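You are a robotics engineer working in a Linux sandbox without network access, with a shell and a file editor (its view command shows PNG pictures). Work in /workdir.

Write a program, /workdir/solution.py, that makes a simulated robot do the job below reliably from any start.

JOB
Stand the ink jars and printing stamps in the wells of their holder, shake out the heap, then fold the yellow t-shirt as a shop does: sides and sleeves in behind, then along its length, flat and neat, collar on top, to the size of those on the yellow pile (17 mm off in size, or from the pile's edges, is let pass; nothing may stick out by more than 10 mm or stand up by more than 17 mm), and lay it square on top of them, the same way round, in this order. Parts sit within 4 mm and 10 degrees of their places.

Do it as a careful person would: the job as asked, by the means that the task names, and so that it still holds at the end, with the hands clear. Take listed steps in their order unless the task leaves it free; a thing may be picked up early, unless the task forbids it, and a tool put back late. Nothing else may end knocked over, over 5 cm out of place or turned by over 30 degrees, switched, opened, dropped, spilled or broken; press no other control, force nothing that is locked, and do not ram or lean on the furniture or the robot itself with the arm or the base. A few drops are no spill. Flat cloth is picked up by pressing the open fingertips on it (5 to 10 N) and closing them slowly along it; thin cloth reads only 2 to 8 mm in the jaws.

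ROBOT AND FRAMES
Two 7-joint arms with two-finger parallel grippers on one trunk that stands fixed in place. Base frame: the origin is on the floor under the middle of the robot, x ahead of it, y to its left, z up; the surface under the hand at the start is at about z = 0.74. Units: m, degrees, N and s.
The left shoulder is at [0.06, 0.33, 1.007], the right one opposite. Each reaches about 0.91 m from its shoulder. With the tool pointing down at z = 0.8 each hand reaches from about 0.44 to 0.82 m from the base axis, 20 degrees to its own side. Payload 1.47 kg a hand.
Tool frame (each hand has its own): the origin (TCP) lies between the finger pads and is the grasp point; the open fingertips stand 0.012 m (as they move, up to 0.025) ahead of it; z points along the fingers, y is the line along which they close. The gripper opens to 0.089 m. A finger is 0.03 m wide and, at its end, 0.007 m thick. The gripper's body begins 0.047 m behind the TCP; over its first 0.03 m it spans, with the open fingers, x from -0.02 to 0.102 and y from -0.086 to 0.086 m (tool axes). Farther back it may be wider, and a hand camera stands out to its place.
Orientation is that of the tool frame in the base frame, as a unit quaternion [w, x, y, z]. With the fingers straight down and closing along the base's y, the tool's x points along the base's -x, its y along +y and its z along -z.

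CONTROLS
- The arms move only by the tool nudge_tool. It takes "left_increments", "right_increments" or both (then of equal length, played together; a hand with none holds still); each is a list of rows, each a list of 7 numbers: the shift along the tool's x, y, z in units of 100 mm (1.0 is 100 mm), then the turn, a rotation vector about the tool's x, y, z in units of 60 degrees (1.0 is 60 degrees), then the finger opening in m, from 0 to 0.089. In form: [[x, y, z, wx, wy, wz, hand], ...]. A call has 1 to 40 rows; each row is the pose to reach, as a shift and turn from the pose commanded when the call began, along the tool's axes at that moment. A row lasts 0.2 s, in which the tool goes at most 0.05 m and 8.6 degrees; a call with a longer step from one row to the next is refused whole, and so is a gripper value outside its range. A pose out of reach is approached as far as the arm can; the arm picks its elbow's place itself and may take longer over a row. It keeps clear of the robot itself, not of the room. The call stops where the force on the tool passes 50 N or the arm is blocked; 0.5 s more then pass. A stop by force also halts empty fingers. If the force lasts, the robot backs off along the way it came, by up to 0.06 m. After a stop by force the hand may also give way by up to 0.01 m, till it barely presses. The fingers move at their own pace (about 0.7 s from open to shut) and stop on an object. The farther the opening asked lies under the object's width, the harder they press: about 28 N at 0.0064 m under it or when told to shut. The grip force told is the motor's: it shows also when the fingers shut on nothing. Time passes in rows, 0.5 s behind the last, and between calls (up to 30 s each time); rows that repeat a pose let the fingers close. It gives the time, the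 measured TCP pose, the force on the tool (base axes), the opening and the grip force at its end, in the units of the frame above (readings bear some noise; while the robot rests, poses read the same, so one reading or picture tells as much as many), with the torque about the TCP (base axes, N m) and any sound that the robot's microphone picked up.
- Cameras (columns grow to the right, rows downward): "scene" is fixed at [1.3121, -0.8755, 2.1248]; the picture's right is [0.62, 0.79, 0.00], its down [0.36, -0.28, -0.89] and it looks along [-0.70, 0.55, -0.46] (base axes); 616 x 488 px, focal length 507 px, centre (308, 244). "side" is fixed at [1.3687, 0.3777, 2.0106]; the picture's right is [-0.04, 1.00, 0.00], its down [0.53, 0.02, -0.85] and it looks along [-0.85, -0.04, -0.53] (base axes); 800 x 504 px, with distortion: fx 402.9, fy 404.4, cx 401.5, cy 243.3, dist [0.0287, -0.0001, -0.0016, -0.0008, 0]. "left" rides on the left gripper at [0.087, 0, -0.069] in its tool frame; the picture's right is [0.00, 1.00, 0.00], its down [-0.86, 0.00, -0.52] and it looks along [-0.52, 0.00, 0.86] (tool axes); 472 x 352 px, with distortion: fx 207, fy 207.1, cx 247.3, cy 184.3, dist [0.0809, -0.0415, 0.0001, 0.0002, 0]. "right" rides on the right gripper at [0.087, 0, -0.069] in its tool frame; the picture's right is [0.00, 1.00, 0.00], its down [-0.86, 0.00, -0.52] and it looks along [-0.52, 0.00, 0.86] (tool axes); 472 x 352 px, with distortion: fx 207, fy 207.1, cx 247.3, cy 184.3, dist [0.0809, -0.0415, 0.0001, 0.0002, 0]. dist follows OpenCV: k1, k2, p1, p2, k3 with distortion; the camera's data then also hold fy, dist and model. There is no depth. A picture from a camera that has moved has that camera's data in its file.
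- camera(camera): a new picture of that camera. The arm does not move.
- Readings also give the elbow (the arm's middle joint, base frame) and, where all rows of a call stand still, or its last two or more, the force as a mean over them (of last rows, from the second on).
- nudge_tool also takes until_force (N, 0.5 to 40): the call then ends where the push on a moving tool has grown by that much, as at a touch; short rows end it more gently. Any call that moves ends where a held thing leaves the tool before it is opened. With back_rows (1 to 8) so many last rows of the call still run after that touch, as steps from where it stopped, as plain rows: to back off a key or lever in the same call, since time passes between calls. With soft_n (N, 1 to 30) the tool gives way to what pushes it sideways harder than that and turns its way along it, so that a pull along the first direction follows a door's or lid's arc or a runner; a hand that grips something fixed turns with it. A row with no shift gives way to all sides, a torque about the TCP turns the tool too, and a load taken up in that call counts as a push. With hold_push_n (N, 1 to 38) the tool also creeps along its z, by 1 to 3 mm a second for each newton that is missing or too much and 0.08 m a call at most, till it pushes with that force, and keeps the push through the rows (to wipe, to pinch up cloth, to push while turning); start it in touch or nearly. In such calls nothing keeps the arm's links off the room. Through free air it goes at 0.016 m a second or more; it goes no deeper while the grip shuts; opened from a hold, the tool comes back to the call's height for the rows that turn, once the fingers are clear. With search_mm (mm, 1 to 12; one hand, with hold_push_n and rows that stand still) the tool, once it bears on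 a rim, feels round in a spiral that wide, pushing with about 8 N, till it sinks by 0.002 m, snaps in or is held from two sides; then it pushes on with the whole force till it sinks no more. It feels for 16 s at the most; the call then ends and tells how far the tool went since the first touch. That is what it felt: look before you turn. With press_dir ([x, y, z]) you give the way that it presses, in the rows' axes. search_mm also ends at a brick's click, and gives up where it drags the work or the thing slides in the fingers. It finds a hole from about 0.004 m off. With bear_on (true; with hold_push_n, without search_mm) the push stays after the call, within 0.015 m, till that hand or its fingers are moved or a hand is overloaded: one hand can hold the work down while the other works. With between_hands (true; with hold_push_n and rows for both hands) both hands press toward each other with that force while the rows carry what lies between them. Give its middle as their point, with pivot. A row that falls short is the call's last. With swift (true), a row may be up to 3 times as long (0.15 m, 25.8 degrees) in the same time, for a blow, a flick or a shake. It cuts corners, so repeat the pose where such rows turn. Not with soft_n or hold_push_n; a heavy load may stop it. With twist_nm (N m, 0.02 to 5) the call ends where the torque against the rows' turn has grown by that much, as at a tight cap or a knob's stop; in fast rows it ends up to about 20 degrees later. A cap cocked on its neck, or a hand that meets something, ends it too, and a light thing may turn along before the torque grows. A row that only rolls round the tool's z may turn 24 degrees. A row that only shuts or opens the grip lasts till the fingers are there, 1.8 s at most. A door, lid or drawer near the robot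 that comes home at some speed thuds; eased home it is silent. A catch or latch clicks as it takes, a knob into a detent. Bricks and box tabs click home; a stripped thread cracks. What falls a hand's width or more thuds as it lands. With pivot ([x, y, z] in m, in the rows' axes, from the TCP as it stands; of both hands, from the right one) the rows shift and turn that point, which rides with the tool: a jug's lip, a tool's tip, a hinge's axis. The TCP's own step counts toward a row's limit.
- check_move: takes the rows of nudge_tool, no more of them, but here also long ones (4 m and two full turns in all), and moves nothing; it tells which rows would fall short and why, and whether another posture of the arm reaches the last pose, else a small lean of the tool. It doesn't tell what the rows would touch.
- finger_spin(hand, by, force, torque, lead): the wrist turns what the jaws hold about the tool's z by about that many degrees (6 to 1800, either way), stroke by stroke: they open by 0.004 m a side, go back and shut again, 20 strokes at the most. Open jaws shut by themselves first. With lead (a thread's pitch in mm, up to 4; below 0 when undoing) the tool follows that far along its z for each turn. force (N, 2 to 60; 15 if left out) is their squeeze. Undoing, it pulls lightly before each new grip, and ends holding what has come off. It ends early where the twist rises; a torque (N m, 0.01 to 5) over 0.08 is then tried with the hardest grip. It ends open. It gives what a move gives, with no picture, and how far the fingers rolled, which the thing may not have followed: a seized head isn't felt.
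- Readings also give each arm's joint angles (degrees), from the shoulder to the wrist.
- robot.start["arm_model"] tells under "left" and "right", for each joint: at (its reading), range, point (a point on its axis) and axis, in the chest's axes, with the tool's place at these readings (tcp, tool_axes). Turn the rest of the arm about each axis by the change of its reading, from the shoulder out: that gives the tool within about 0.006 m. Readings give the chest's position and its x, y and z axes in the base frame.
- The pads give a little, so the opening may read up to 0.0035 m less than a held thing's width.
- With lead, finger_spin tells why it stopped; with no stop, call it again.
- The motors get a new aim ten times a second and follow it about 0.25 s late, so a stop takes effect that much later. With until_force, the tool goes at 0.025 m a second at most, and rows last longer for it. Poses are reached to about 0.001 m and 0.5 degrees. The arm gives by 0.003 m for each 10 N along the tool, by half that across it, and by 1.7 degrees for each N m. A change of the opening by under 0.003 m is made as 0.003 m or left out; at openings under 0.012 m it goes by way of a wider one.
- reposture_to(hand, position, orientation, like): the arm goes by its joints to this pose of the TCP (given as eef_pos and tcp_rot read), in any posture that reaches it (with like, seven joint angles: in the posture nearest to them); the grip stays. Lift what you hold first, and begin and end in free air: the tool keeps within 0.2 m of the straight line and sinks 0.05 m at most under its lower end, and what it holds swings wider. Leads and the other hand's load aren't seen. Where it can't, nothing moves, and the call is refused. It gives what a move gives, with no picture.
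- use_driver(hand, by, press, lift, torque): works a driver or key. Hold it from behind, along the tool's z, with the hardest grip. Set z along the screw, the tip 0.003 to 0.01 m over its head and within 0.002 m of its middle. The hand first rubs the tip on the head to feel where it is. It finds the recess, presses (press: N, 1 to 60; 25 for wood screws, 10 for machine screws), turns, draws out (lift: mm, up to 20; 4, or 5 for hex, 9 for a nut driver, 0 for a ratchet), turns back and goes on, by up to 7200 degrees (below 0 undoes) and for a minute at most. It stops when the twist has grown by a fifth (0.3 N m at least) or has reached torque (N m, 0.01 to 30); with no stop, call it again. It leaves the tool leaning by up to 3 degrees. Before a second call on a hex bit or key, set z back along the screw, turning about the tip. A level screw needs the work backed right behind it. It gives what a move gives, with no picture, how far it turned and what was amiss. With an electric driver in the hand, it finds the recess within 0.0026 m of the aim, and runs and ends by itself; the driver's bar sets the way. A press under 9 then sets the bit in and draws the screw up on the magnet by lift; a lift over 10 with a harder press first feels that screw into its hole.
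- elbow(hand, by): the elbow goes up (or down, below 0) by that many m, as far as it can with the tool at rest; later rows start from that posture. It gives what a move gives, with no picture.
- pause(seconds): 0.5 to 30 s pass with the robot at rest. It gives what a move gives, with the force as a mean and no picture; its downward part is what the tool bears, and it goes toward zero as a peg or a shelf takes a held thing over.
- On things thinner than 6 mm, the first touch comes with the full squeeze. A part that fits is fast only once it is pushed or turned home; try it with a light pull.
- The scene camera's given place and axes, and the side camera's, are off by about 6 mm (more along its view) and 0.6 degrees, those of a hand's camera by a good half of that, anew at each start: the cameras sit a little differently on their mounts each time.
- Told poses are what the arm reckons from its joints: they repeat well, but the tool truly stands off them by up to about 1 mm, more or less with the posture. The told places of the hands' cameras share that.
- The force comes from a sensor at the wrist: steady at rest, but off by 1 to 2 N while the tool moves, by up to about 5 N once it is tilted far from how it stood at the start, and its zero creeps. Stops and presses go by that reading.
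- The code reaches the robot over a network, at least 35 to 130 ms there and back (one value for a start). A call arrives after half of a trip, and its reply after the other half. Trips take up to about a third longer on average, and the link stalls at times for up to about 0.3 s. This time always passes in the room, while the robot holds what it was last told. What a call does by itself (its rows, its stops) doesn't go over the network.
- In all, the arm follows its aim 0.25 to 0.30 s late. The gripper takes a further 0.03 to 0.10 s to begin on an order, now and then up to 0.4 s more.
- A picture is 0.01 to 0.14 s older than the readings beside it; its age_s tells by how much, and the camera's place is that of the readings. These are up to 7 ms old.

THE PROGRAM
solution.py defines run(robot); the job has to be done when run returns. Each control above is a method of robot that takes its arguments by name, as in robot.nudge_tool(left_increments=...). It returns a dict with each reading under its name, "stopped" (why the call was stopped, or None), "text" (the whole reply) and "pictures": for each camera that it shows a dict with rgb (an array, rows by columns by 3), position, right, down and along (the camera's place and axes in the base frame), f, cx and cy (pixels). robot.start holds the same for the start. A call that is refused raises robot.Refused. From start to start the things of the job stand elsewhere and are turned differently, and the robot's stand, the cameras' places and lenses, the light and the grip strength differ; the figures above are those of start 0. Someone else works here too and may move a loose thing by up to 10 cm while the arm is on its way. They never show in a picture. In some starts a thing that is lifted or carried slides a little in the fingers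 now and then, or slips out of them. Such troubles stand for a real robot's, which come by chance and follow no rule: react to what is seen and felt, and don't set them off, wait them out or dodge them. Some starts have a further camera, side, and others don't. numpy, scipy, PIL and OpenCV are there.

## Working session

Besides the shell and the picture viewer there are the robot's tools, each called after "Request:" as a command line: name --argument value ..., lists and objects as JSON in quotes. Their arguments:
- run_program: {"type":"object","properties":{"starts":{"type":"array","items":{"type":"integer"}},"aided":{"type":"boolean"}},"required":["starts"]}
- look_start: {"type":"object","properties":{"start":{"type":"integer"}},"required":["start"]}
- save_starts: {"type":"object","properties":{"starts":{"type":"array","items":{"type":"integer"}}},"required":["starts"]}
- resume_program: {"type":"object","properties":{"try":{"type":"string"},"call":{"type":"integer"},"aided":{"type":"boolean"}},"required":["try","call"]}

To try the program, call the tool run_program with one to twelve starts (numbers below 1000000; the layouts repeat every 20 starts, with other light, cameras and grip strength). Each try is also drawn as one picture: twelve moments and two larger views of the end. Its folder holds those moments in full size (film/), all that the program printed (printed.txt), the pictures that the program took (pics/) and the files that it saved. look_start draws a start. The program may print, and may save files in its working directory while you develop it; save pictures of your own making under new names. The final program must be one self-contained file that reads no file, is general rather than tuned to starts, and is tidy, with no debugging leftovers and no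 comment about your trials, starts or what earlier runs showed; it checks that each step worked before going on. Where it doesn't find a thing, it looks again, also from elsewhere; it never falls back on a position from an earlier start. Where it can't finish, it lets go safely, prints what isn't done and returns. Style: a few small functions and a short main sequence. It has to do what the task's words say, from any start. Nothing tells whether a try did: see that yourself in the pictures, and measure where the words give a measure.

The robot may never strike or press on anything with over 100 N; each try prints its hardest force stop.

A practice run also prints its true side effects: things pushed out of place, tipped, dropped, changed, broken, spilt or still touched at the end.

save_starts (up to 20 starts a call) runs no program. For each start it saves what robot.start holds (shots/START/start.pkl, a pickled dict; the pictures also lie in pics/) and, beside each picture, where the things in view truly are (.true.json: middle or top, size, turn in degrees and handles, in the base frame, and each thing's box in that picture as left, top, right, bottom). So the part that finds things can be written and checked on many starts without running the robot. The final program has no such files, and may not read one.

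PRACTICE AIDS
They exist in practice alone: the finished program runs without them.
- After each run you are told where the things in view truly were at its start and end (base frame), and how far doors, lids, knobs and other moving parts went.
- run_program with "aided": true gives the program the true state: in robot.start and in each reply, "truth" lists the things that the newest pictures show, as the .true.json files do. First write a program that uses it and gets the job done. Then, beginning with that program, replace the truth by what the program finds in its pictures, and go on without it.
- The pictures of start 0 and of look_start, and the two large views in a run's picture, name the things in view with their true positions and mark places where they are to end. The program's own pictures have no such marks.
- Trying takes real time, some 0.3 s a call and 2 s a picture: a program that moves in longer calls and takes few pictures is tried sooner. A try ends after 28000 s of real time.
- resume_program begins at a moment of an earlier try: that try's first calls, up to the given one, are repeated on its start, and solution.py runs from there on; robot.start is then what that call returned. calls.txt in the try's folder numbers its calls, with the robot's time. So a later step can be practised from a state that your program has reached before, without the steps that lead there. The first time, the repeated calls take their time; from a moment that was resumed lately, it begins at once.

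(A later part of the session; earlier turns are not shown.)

View /workdir/v/a.png

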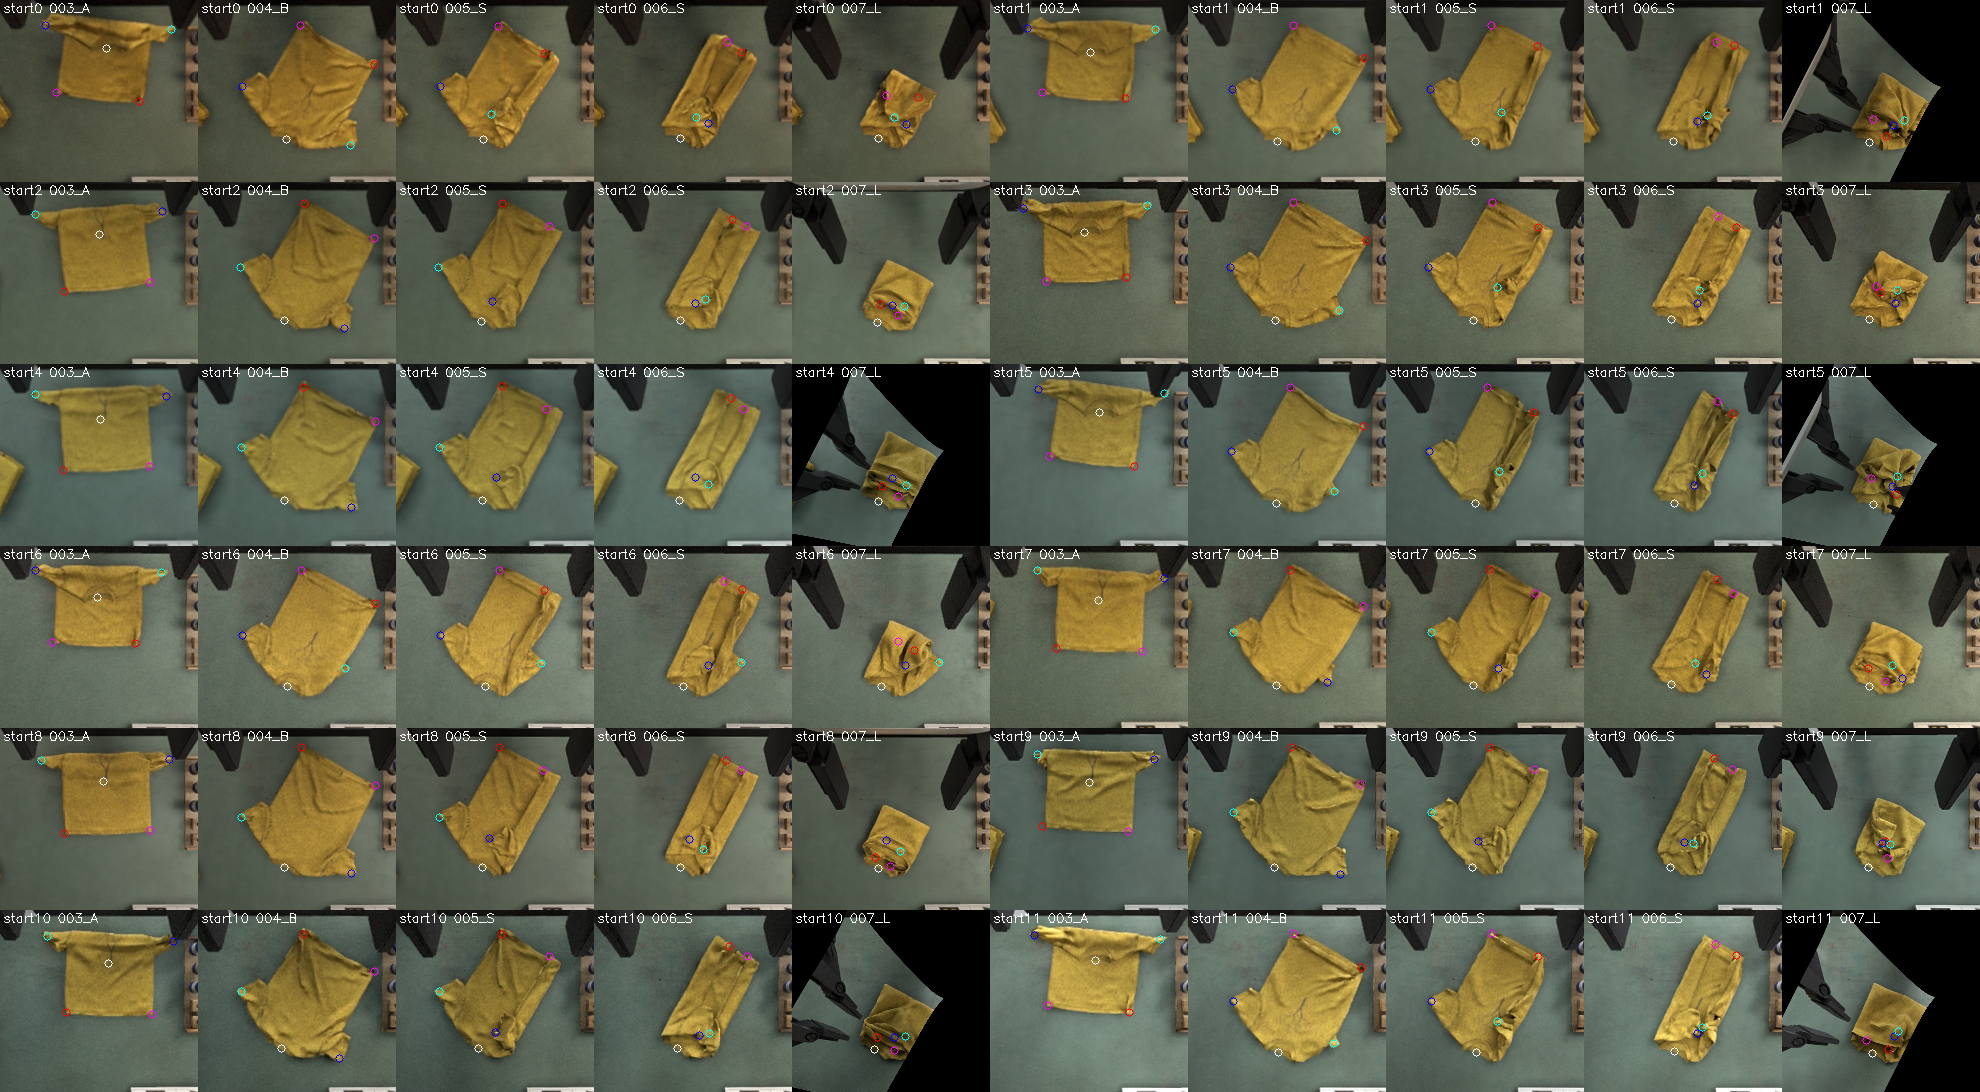

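```bash
cd /workdir; ls; ls dev runs; cat dev/base.py
```

```text
dev
pics
runs
shots
solution.py
start0
v
dev:
base.py
e1.py
e2.py
kin.py
m2.py
mk.py
mock.py
mont.py
omont.py

runs:
002_start0
003_start0
004_start1
004_start2
004_start3
004_start4
004_start5
004_start6
005_start0
005_start1
005_start2
005_start3
005_start7
005_start8
006_start0
006_start1
006_start10
006_start11
006_start2
006_start3
006_start4
006_start5
006_start6
006_start7
006_start8
006_start9
import time, pickle
import numpy as np, cv2
from scipy.spatial.transform import Rotation as Rot

TABLE = 0.74
TIP = 0.025

def log(*a):
    with open("log.txt", "a") as f: print(*a, file=f)
HANDS = ("left", "right")
SHOULDER = {"left": np.array([0.06, 0.33]), "right": np.array([0.06, -0.33])}
SIGN = {"left": 1, "right": -1}

def unit(v): return np.asarray(v, float) / np.linalg.norm(v)
def heading(v): return float(np.degrees(np.arctan2(v[1], v[0])))
def ray(deg): return np.array([np.cos(np.radians(deg)), np.sin(np.radians(deg))])
def at(xy, z): return np.array([xy[0], xy[1], z], float)
def wrap(a, span=360): return (a + span / 2) % span - span / 2

def tool(yaw, lean=(0, 0)):
    """Fingers down, camera towards heading `yaw`; the fingers swing by `lean` (degrees along x, y)."""
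    return Rot.from_rotvec([lean[1], -lean[0], 0], degrees=True) * Rot.from_euler("z", yaw, degrees=True) * Rot.from_quat([1, 0, 0, 0])

def auto_lean(h, p):
    d = np.asarray(p[:2]) - SHOULDER[h]; r = np.linalg.norm(d)
    for t in range(0, 80, 1):
        c, s_ = np.cos(np.radians(t)), np.sin(np.radians(t))
        if np.hypot(r - 0.246 * s_ - 0.076 * c, p[2] + 0.246 * c - 0.076 * s_ - 1.007) < 0.615: break
    return d / r * t

def jaw_yaw(h, xy, close):
    """Camera heading for jaws closing along heading `close`, nearest to facing outwards."""
    az = heading(np.asarray(xy[:2]) - SHOULDER[h])
    return az + wrap(close + 90 - az, 180)

class Bot:
    def __init__(s, robot):
        s.r = robot
        s.last = robot.start
        s.grip = {h: (0.0 if s.last[h + "_grip_force"] > 5 else min(0.089, s.last[h + "_finger_gap"])) for h in HANDS}
        s.n = 0; s.k = 0; s.truth = None
    def pos(s, h): return np.array(s.last[h + "_eef_pos"], float)
    def rot(s, h):
        w, x, y, z = s.last[h + "_tcp_rot"]
        return Rot.from_quat([x, y, z, w])
    def state(s, h):
        R = s.rot(h); z = R.apply([0, 0, 1]); n = np.hypot(z[0], z[1])
        lean = z[:2] / max(n, 1e-9) * np.degrees(np.arctan2(n, -z[2]))
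        yaw = heading((Rot.from_rotvec([lean[1], -lean[0], 0], degrees=True).inv() * R).apply([1, 0, 0]))
        az = heading(s.pos(h)[:2] - SHOULDER[h]) + 0 * SIGN[h]
        j7 = s.last[h + "_joint angles"][6]
        guess = az + SIGN[h] * j7
        return s.pos(h), guess + wrap(yaw - guess), lean, s.grip[h]
    def call(s, name, **kw):
        t = time.time()
        r = getattr(s.r, name)(**kw)
        if "left_eef_pos" in r: s.last = r
        s.k += 1
        hs = [h for h in HANDS if h + "_increments" in kw or kw.get("hand") == h]
        if name != "camera":
            log(f"[{s.k} {name[:5]} {time.time()-t:.0f}s t={r.get('t')} {(r.get('stopped') or '')[11:75]}]", " ".join(f"{h[0].upper()}{np.round(s.pos(h),3).tolist()} g{s.last[h+'_finger_gap']} F{s.last[h+'_ft_force']} q{np.round(s.last[h+'_joint angles']).astype(int).tolist()}".replace(", ", ",") for h in hs))
        return r
    def rows(s, h, poses):
        p0, r0 = s.pos(h), s.rot(h).inv()
        return [[*map(float, r0.apply(p - p0) * 10), *map(float, (r0 * r).as_rotvec(degrees=True) / 60), float(g)] for p, r, g in poses]
    def play(s, tracks, **kw):
        n = len(next(iter(tracks.values())))
        for i in range(0, n, 40):
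            r = s.call("nudge_tool", **{h + "_increments": s.rows(h, t[i:i + 40]) for h, t in tracks.items()}, **kw)
            for h, t in tracks.items(): s.grip[h] = t[min(i + 39, n - 1)][2]
            if r["stopped"]: break
        if not r["stopped"] and not kw:
            for h, t in tracks.items():
                e = np.linalg.norm(t[-1][0] - s.pos(h)); a = np.degrees((t[-1][1].inv() * s.rot(h)).magnitude())
                if e > 0.006 or a > 3: log("   SHORT", h, round(e, 3), round(a), t[-1][0].round(3))
        return r
    def path(s, legs, step=0.045, turn=8.0):
        cur = {h: s.state(h) for leg in legs for h in leg if h in HANDS}
        tracks = {h: [] for h in cur}
        for leg in legs:
            goal = {}
            for h in cur:
                g = leg.get(h, {})
                p = np.array(g.get("p", cur[h][0]), float)
                lean = np.array(g["lean"], float) if "lean" in g else auto_lean(h, p) if "p" in g else cur[h][2]
                goal[h] = (p, g.get("yaw", cur[h][1]), lean, g.get("grip", cur[h][3]))
            n = leg.get("rows", 1)
            for h in cur:
                ang = np.hypot(goal[h][1] - cur[h][1], np.linalg.norm(goal[h][2] - cur[h][2]))
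                n = max(n, int(np.ceil(max(np.linalg.norm(goal[h][0] - cur[h][0]) / leg.get("step", step), ang / turn))))
            for h in cur:
                for k in range(1, n + 1):
                    p, yaw, lean, g = (a + (b - a) * k / n for a, b in zip(cur[h], goal[h]))
                    tracks[h].append((p, tool(yaw, lean), g if leg.get("ramp") else goal[h][3]))
            cur = goal
        return tracks
    def go(s, *legs, step=0.045, turn=8.0, **kw):
        return s.play(s.path(legs, step, turn), **kw)
    def shot(s, cam, name=None):
        r = s.call("camera", camera=cam)
        p = dict(r["pictures"][cam])
        for t in r.get("truth", []):
            if t["name"] == "yellow t-shirt":
                s.truth = p["truth"] = t
                log("   truth", name, t["own_corners"], t["neck"], t["lies_open"], t["top_z"])
            if t["name"].startswith("folded") and t["centre"][2] > 0.76: s.pile = t
        s.n += 1
        p["state"] = {k: v for k, v in s.last.items() if k not in ("pictures", "text", "arm_model", "truth")}
        pickle.dump(p, open(f"shot_{s.n:03d}_{name or cam}.pkl", "wb"))
        return p

def project(pic, P):
    d = np.asarray(P, float) - pic["position"]
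    z = np.maximum(d @ pic["along"], 1e-3); x = d @ pic["right"] / z; y = d @ pic["down"] / z
    k = pic.get("dist", np.zeros(5)); r2 = np.minimum(x * x + y * y, 2.4)
    f = 1 + k[0] * r2 + k[1] * r2 ** 2 + k[4] * r2 ** 3
    return np.stack([pic["cx"] + pic["f"] * (x * f + 2 * k[2] * x * y + k[3] * (r2 + 2 * x * x)),
                     pic["cy"] + pic.get("fy", pic["f"]) * (y * f + k[2] * (r2 + 2 * y * y) + 2 * k[3] * x * y)], -1)

def ortho(pic, z=TABLE + 0.003, x=(0.15, 0.9), y=(-0.7, 0.2), res=0.002):
    X, Y = np.meshgrid(np.arange(x[0], x[1], res), np.arange(y[0], y[1], res), indexing="ij")
    uv = project(pic, np.stack([X, Y, np.full_like(X, z)], -1)).astype(np.float32)
    return cv2.remap(pic["rgb"], uv[..., 0], uv[..., 1], cv2.INTER_CUBIC)


PARK = {"left": dict(p=[0.36, 0.28, 1.05], yaw=0, lean=(0, 0), grip=0.089), "right": dict(p=[0.42, -0.5, 1.05], yaw=0, lean=(0, 0), grip=0.089)}
GX, GY, RES = (0.15, 0.9), (-0.9, 0.2), 0.002

def yellow(rgb):
    f = cv2.GaussianBlur(rgb.astype(np.float32), (0, 0), 0.8)
    return ((f[..., 0] - f[..., 2]) > 0.45 * f[..., 0] + 4) & (f[..., 1] > 0.55 * f[..., 0]) & (f[..., 1] - f[..., 2] > 0.38 * f[..., 1])

def blob(pic, near, z=TABLE + 0.004):
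    """Points (base x, y) of the yellow patch nearest to `near`."""
    m = yellow(ortho(pic, z, GX, GY, RES)).astype(np.uint8)
    m[:, int((0.085 - GY[0]) / RES):] = 0
    m = cv2.morphologyEx(m, cv2.MORPH_OPEN, np.ones((3, 3), np.uint8))
    n, lab, st, cen = cv2.connectedComponentsWithStats(m)
    P = [np.argwhere(lab == i) * RES + [GX[0], GY[0]] for i in range(1, n) if st[i, 4] * RES ** 2 > 0.01]
    return min(P, key=lambda p: np.linalg.norm(p.mean(0) - near))

def look(b, name, xy=(0.42, -0.22), z=1.27):
    up = {h: dict(p=at(b.pos(h), max(b.pos(h)[2], 0.9)), lean=b.state(h)[2]) for h in HANDS}
    b.go(up, dict(right=dict(p=at(xy, z), yaw=0, lean=(25, 0), grip=0.089), left=PARK["left"]))
    return b.shot("right", name)

def tip_pose(xy, z, yaw, lean, grip=None):
    """Goal that puts the lowest point of the fingertips at height z and their middle over xy."""
    t = np.radians(np.linalg.norm(lean))
    g = dict(p=at(xy, z + 0.012 * np.sin(t)) - TIP * tool(yaw, lean).apply([0, 0, 1]), yaw=yaw, lean=np.array(lean, float))
    if grip is not None: g["grip"] = grip
    return g

def pick_yaw(h, xy, close, away=None):
    az = heading(np.asarray(xy[:2]) - SHOULDER[h])
    yaw = az + wrap(close + 90 - az, 180)
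    if away is not None and ray(yaw) @ away < 0:
        other = az + wrap(yaw + 180 - az)
        if abs(other - az) < 140: return other
    return yaw

def pinch(b, spots, width=0.035, thick=0.004, hover=0.06):
    """spots: hand -> dict(xy, yaw, lean, shift); shift is how far the jaws' middle moves as they shut."""
    G = lambda h, z, k=0, g=width: tip_pose(spots[h]["xy"] + k * np.asarray(spots[h].get("shift", (0, 0))), z, spots[h]["yaw"], spots[h]["lean"], g)
    b.go({h: G(h, TABLE + hover + 0.06) for h in spots}, {h: G(h, TABLE + thick + 0.012) for h in spots})
    zero = {h: b.last[h + "_ft_force"][2] for h in spots}
    todo = list(spots)
    for _ in range(3):
        b.go({h: G(h, TABLE - 0.008) for h in todo}, step=0.004, until_force=4)
        todo = [h for h in todo if b.last[h + "_ft_force"][2] - zero[h] < 1.3]
        if not todo: break
    P = {h: b.pos(h) - [0, 0, np.clip((6.5 - b.last[h + "_ft_force"][2] + zero[h]) * 0.0003, 0, 0.002)] for h in spots}
    def leg(k, g): return {h: dict(p=P[h] + k * at(spots[h].get("shift", (0, 0)), 0), lean=spots[h]["lean"], grip=g) for h in spots}
    b.go(leg(0, width), leg(0.35, 0.008 + (width - 0.008) * 0.67), leg(0.7, 0.008 + (width - 0.008) * 0.33), leg(1, 0.0), leg(1, 0.0))
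```

```bash
cd /workdir; cat dev/e2.py; cat dev/mk.py; cat dev/omont.py
```

```text
def pair_spots(pl, pr, tilt=12):
    d = unit(pl - pr); out = {}
    for h, p, away in (("left", pl, d), ("right", pr, -d)):
        need = auto_lean(h, at(p, 0.765))
        if np.linalg.norm(need) > 3:
            lean = unit(need) * (np.linalg.norm(need) + 3)
        else:
            lean = -away * tilt
        out[h] = dict(xy=p, lean=lean, yaw=pick_yaw(h, p, heading(lean) + 90))
    return out

def both(c, head, w, z, lean=None, **kw):
    s = ray(head + 90) * w / 2
    out = {}
    for h in HANDS:
        xy = np.array(c) + SIGN[h] * s
        l = auto_lean(h, at(xy, z + 0.02))
        if lean is not None and np.linalg.norm(l) < np.linalg.norm(lean): l = np.array(lean, float)
        g = tip_pose(xy, z, 0, l); g.pop("yaw")
        out[h] = dict(g, **kw)
    return out

def lay2(b, w, hang, near, head, stretch=False):
    a = ray(head); near = np.array(near)
    mid = near + a * hang * 0.5
    b.go({h: dict(p=b.pos(h) + [0, 0, 0.10], lean=b.state(h)[2]) for h in HANDS}, both(mid, head, w, TABLE + hang + 0.04))
    if stretch:
        b.go(both(mid, head, 0.56, TABLE + hang + 0.04), step=0.005, until_force=3)
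        tips = [b.pos(h) + TIP * b.rot(h).apply([0, 0, 1]) for h in HANDS]
        w = np.linalg.norm(tips[0] - tips[1]) - 0.008
        log("stretched to", w)
    far = near + a * (hang - 0.03)
    b.go(both(mid, head, w, TABLE + hang - 0.04), both(mid, head, w, TABLE + hang + 0.08), both(mid, head, w, TABLE + hang - 0.04), both(mid, head, w, TABLE + hang + 0.05), step=0.12, swift=True)
    b.go(both(far, head, w, TABLE + hang + 0.02), both(far, head, w, TABLE + hang - 0.04), both(near + a * 0.06, head, w, TABLE + 0.04), both(near, head, w, TABLE + 0.012),
         {h: dict(grip=0.04) for h in HANDS}, both(near - a * 0.02, head, w, TABLE + 0.04), both(near - a * 0.02, head, w, TABLE + 0.1))

def frame(b):
    C = np.array(b.truth["own_corners"])[:, :2]; o = C[:2].mean(0)
    s = unit(C[0] - C[1]); a = np.array([s[1], -s[0]])
    a = a if a @ (np.array(b.truth["neck"][:2]) - o) > 0 else -a
    a = unit(a + unit(np.array(b.truth["neck"][:2]) - o))
    return o, a, np.array([-a[1], a[0]])

def fold_over(b, moves, d, thick=0.004, land=0.012, width=0.035, tilt=0, roll=0):
    """moves: hand -> (inner finger's place, distance to the fold line, yaw, lean); d: direction of the fold's travel."""
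    pinch(b, {h: dict(xy=p - d * width / 2, shift=d * (width - 0.008) / 2, yaw=yaw, lean=lean) for h, (p, r, yaw, lean) in moves.items()}, width, thick)
    legs = []
    for k in (0.12, 0.3, 0.5, 0.7, 0.88, 1.0):
        leg = {}
        for h, (p, r, yaw, lean) in moves.items():
            z = TABLE + thick + (land - thick) * k + min(k, 1 - k) * 2 * r * 0.6 + 0.25 * r * np.sin(np.pi * k)
            xy = p + d * (2 * r - 0.012) * k
            l = np.array(lean) - d * roll * k
            need = auto_lean(h, at(xy, z + 0.025))
            if np.linalg.norm(need) > 0: l = l + unit(need) * max(0, np.linalg.norm(need) - l @ unit(need))
            leg[h] = tip_pose(xy, z, yaw, l)
        legs.append(leg)
    end = legs[-1]
    b.go(*legs, step=0.03)
    b.go({h: dict(grip=0.03) for h in moves}, {h: dict(end[h], p=end[h]["p"] + at(d * 0.025, 0.008)) for h in moves}, {h: dict(end[h], p=end[h]["p"] + at(d * 0.04, 0.08)) for h in moves}, step=0.02)

def run(robot):
    b = Bot(robot); n = start_no(robot)
    try: body(b, n)
    except Exception as e:
        import traceback; log(traceback.format_exc()); print("EXC", repr(e))

def body(b, n):
    pic = look(b, "pile0", (0.52, -0.62), 1.12); pile = b.pile
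    pic = look(b, "heap", (0.33, -0.14), 1.08)
    P = blob(pic, (0.32, -0.14)); H = cv2.convexHull(P.astype(np.float32))[:, 0].astype(float)
    D = np.linalg.norm(H[:, None] - H[None], axis=2); i, j = np.unravel_index(D.argmax(), D.shape)
    pl, pr = sorted([H[i], H[j]], key=lambda p: -p[1])
    inner = lambda p: P[np.linalg.norm(P - p, axis=1) < 0.03].mean(0)
    pinch(b, pair_spots(inner(pl), inner(pr), 20), 0.04)
    lay2(b, 0.30, 0.33, (0.27, -0.2), 0, stretch=True)
    pic = look(b, "A")
    C = np.array(b.truth["own_corners"])[:2, :2]; pl, pr = sorted(C, key=lambda p: -p[1])
    P = blob(pic, (0.4, -0.2))
    pl, pr = inner(pl), inner(pr)
    pinch(b, pair_spots(pl, pr))
    lay2(b, min(0.27, np.linalg.norm(pl - pr)) if np.linalg.norm(pl - pr) > 0.24 else 0.265, 0.43, (0.32, -0.075), -28)
    pic = look(b, "B", (0.46, -0.2))
    if b.truth["lies_open"] < 0.7: return
    for side in (1, -1):
        o, a, s = frame(b) if side == 1 else (o, a, s)
        P = blob(pic, (0.5, -0.2)); U = (P - o) @ s * side; V = (P - o) @ a
        d = -s * side
        hem = P[(V > 0.01) & (V < 0.04)]; uh = ((hem - o) @ s * side).max()
        k = (V > 0.2) & (U > U[V > 0.2].max() - 0.03); us, vs = U[k].max(), V[k].mean()
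        grab = 0.028 if n % 2 else 0.02
        ph = o + a * 0.018 - d * (uh - grab); ps = o + a * vs - d * (us - 0.035)
        log("side", side, uh, us, vs)
        fold_over(b, {"left": (ph, uh - grab - 0.085, pick_yaw("left", ph, heading(s)), a * 0), "right": (ps, us - 0.035 - 0.085, pick_yaw("right", ps, heading(s)), a * (12 if np.linalg.norm(ps - SHOULDER["right"]) > 0.68 else 0))}, d, roll=(0, 25)[n // 2 % 2])
        pic = look(b, "S", (0.46, -0.18), 1.2)
    P = blob(pic, (0.5, -0.2)); U = (P - o) @ s; V = (P - o) @ a
    k = (V > 0.02) & (V < 0.06); u0, u1 = U[k].min(), U[k].max(); v0 = np.percentile(V[abs(U) < 0.07], 0.5); v1 = np.percentile(V, 99.8)
    log("strip", u0, u1, v0, v1)
    vf = v1 - 0.225
    if n % 3 == 0:
        p = o + a * (v0 + 0.035) + s * (u0 + u1) / 2
        fold_over(b, {"right": (p, vf - v0 - 0.035, pick_yaw("right", p, heading(a)), (0, 0))}, a, thick=0.008, land=0.025, width=0.04)
    else:
        pl, pr = o + a * (v0 + 0.035) + s * (u1 - 0.025), o + a * (v0 + 0.035) + s * (u0 + 0.025)
        fold_over(b, {"left": (pl, vf - v0 - 0.035, pick_yaw("left", pl, heading(a), s), -s * 15), "right": (pr, vf - v0 - 0.035, pick_yaw("right", pr, heading(a), -s), s * 15)}, a, thick=0.008, land=0.025, width=0.04)
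    pic = look(b, "L", (0.55, -0.22), 1.1)
    P = blob(pic, (0.55, -0.2), TABLE + 0.015); U = (P - o) @ s; V = (P - o) @ a
    u0, u1 = np.percentile(U, [1, 99]); v0, v1 = np.percentile(V, [1, 99]); log("packet", u1 - u0, v1 - v0)
    pc = np.array(pile["centre"][:2]); col = ray(pile["yaw"] + 90); top = 0.782
    kind = n // 4 % 3
    if kind == 0:   e, inward, out, half = o + a * v0 + s * (u0 + u1) / 2, a, -col, 0.1145
    elif kind == 1: e, inward, out, half = o + a * (v1 - 0.025) + s * (u0 + u1) / 2, -a, col, 0.1145 - 0.025
    else:           e, inward, out, half = o + a * (v0 + v1) / 2 + s * u0, s, np.array([col[1], -col[0]]), 0.0945
    width = 0.06; bite = 0.04
    p = e + inward * (bite - width / 2)
    yaw = pick_yaw("right", p, heading(inward))
    turn = wrap(heading(out) - heading(-inward))
    if abs(yaw + turn + 35) > 140: yaw += 180 if yaw + turn + 35 < 0 else -180
    pinch(b, {"right": dict(xy=p, shift=inward * (width - 0.015) / 2, yaw=yaw, lean=(0, 0))}, width, 0.025)
    b.shot("right", "raw")
    end = pc + out * (half - bite)
    def R(xy, z, y, l=None): return {"right": tip_pose(xy, z, y, auto_lean("right", at(xy, z + 0.03)) if l is None else l)}
    e = e + inward * bite
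    if kind < 2:
        st = end - out * 0.2
        b.go(R(e + inward * 0.03, 0.83, yaw), R(e + inward * 0.1, 0.99, yaw), R(st, top + 0.24, yaw + turn), {"right": {}, "rows": 3, "left": dict(p=[0.42, 0.0, 1.0], yaw=-75, lean=(15, -60))}, step=0.03)
        b.shot("left", "raw")
        b.go(R(st, top + 0.18, yaw + turn), R(end - out * 0.05, top + 0.035, yaw + turn), R(end, top + 0.008, yaw + turn), step=0.02)
    else:
        st = end - out * 0.24
        b.go(R(e - inward * 0.03, 0.77, yaw), R(st, top + 0.03, yaw + turn), R(end - out * 0.03, top + 0.03, yaw + turn), R(end, top + 0.008, yaw + turn), step=0.02)
    b.go({"right": dict(grip=0.05)}, R(end + out * 0.03, top + 0.03, yaw + turn), R(end + out * 0.04, top + 0.12, yaw + turn), step=0.02)
    look(b, "pile1", pc - [0.03, 0], 1.1)
    b.go({"right": dict(p=at(pc + [-0.05, 0.2], 0.86), yaw=-90, lean=(0, -40))}); b.shot("right", "raw")
import sys, pickle
K={tuple(pickle.load(open(f'/workdir/shots/{i}/start.pkl','rb'))['left_eef_pos'][:2]):i for i in range(20)}
src=''.join(open(f).read()+'\n' for f in ['/workdir/dev/base.py']+sys.argv[1:])
src+=f"\nKEYS={K}\ndef start_no(robot):\n    p=robot.start['left_eef_pos']\n    return KEYS[min(KEYS,key=lambda k:abs(k[0]-p[0])+abs(k[1]-p[1]))]\n"
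compile(src,'s','exec'); open('/workdir/solution.py','w').write(src)
import sys, glob, os
sys.path.insert(0,'/workdir/dev')
from base import *
# omont out scale rundir...  : one row per run, ortho of each shot
out,sc=sys.argv[1],float(sys.argv[2]); pat=os.environ.get('PAT','shot*')
rows=[]
X=eval(os.environ.get('X','(0.17,0.83)')); Y=eval(os.environ.get('Y','(-0.58,0.14)')); RS=0.002/sc
for d in sys.argv[3:]:
    T=[]
    for f in sorted(glob.glob(d+'/'+pat+'.pkl')):
        p=pickle.load(open(f,'rb'))
        if p['along'][2]<-0.75 and 'raw' not in f:
            Y0=Y
            if 'pile' in f: Y=(-0.68-(Y[1]-Y[0])/2,-0.68+(Y[1]-Y[0])/2)
            im=ortho(p,z=float(os.environ.get('Z',0.745)),x=X,y=Y,res=RS)[...,::-1].copy()
            if 'truth' in p:
                t=p['truth']
                for q,c in zip(t['own_corners']+[t['neck']],[(0,0,255),(255,0,255),(255,0,0),(255,255,0),(255,255,255)]):
                    cv2.circle(im,(int((q[1]-Y[0])/RS),int((q[0]-X[0])/RS)),4,c,1)
            Y=Y0
        else: im=cv2.resize(p['rgb'][...,::-1],(len(np.arange(*Y,RS)),len(np.arange(*X,RS))),interpolation=cv2.INTER_AREA)
        cv2.putText(im,d.split('_')[-1]+' '+os.path.basename(f)[5:-4],(3,12),0,0.42,(255,255,255),1); T.append(im)
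    if T: rows.append(np.hstack([t[:min(u.shape[0] for u in T)] for t in T]))
W=max(r.shape[1] for r in rows); K=int(os.environ.get('K',1))
rows=[cv2.copyMakeBorder(r,0,0,0,W-r.shape[1],0) for r in rows]
while len(rows)%K: rows.append(rows[0]*0)
rows=[np.hstack(rows[i:i+K]) for i in range(0,len(rows),K)]; W*=K
cv2.imwrite(out,np.vstack([cv2.copyMakeBorder(r,0,0,0,W-r.shape[1],0) for r in rows]))
```

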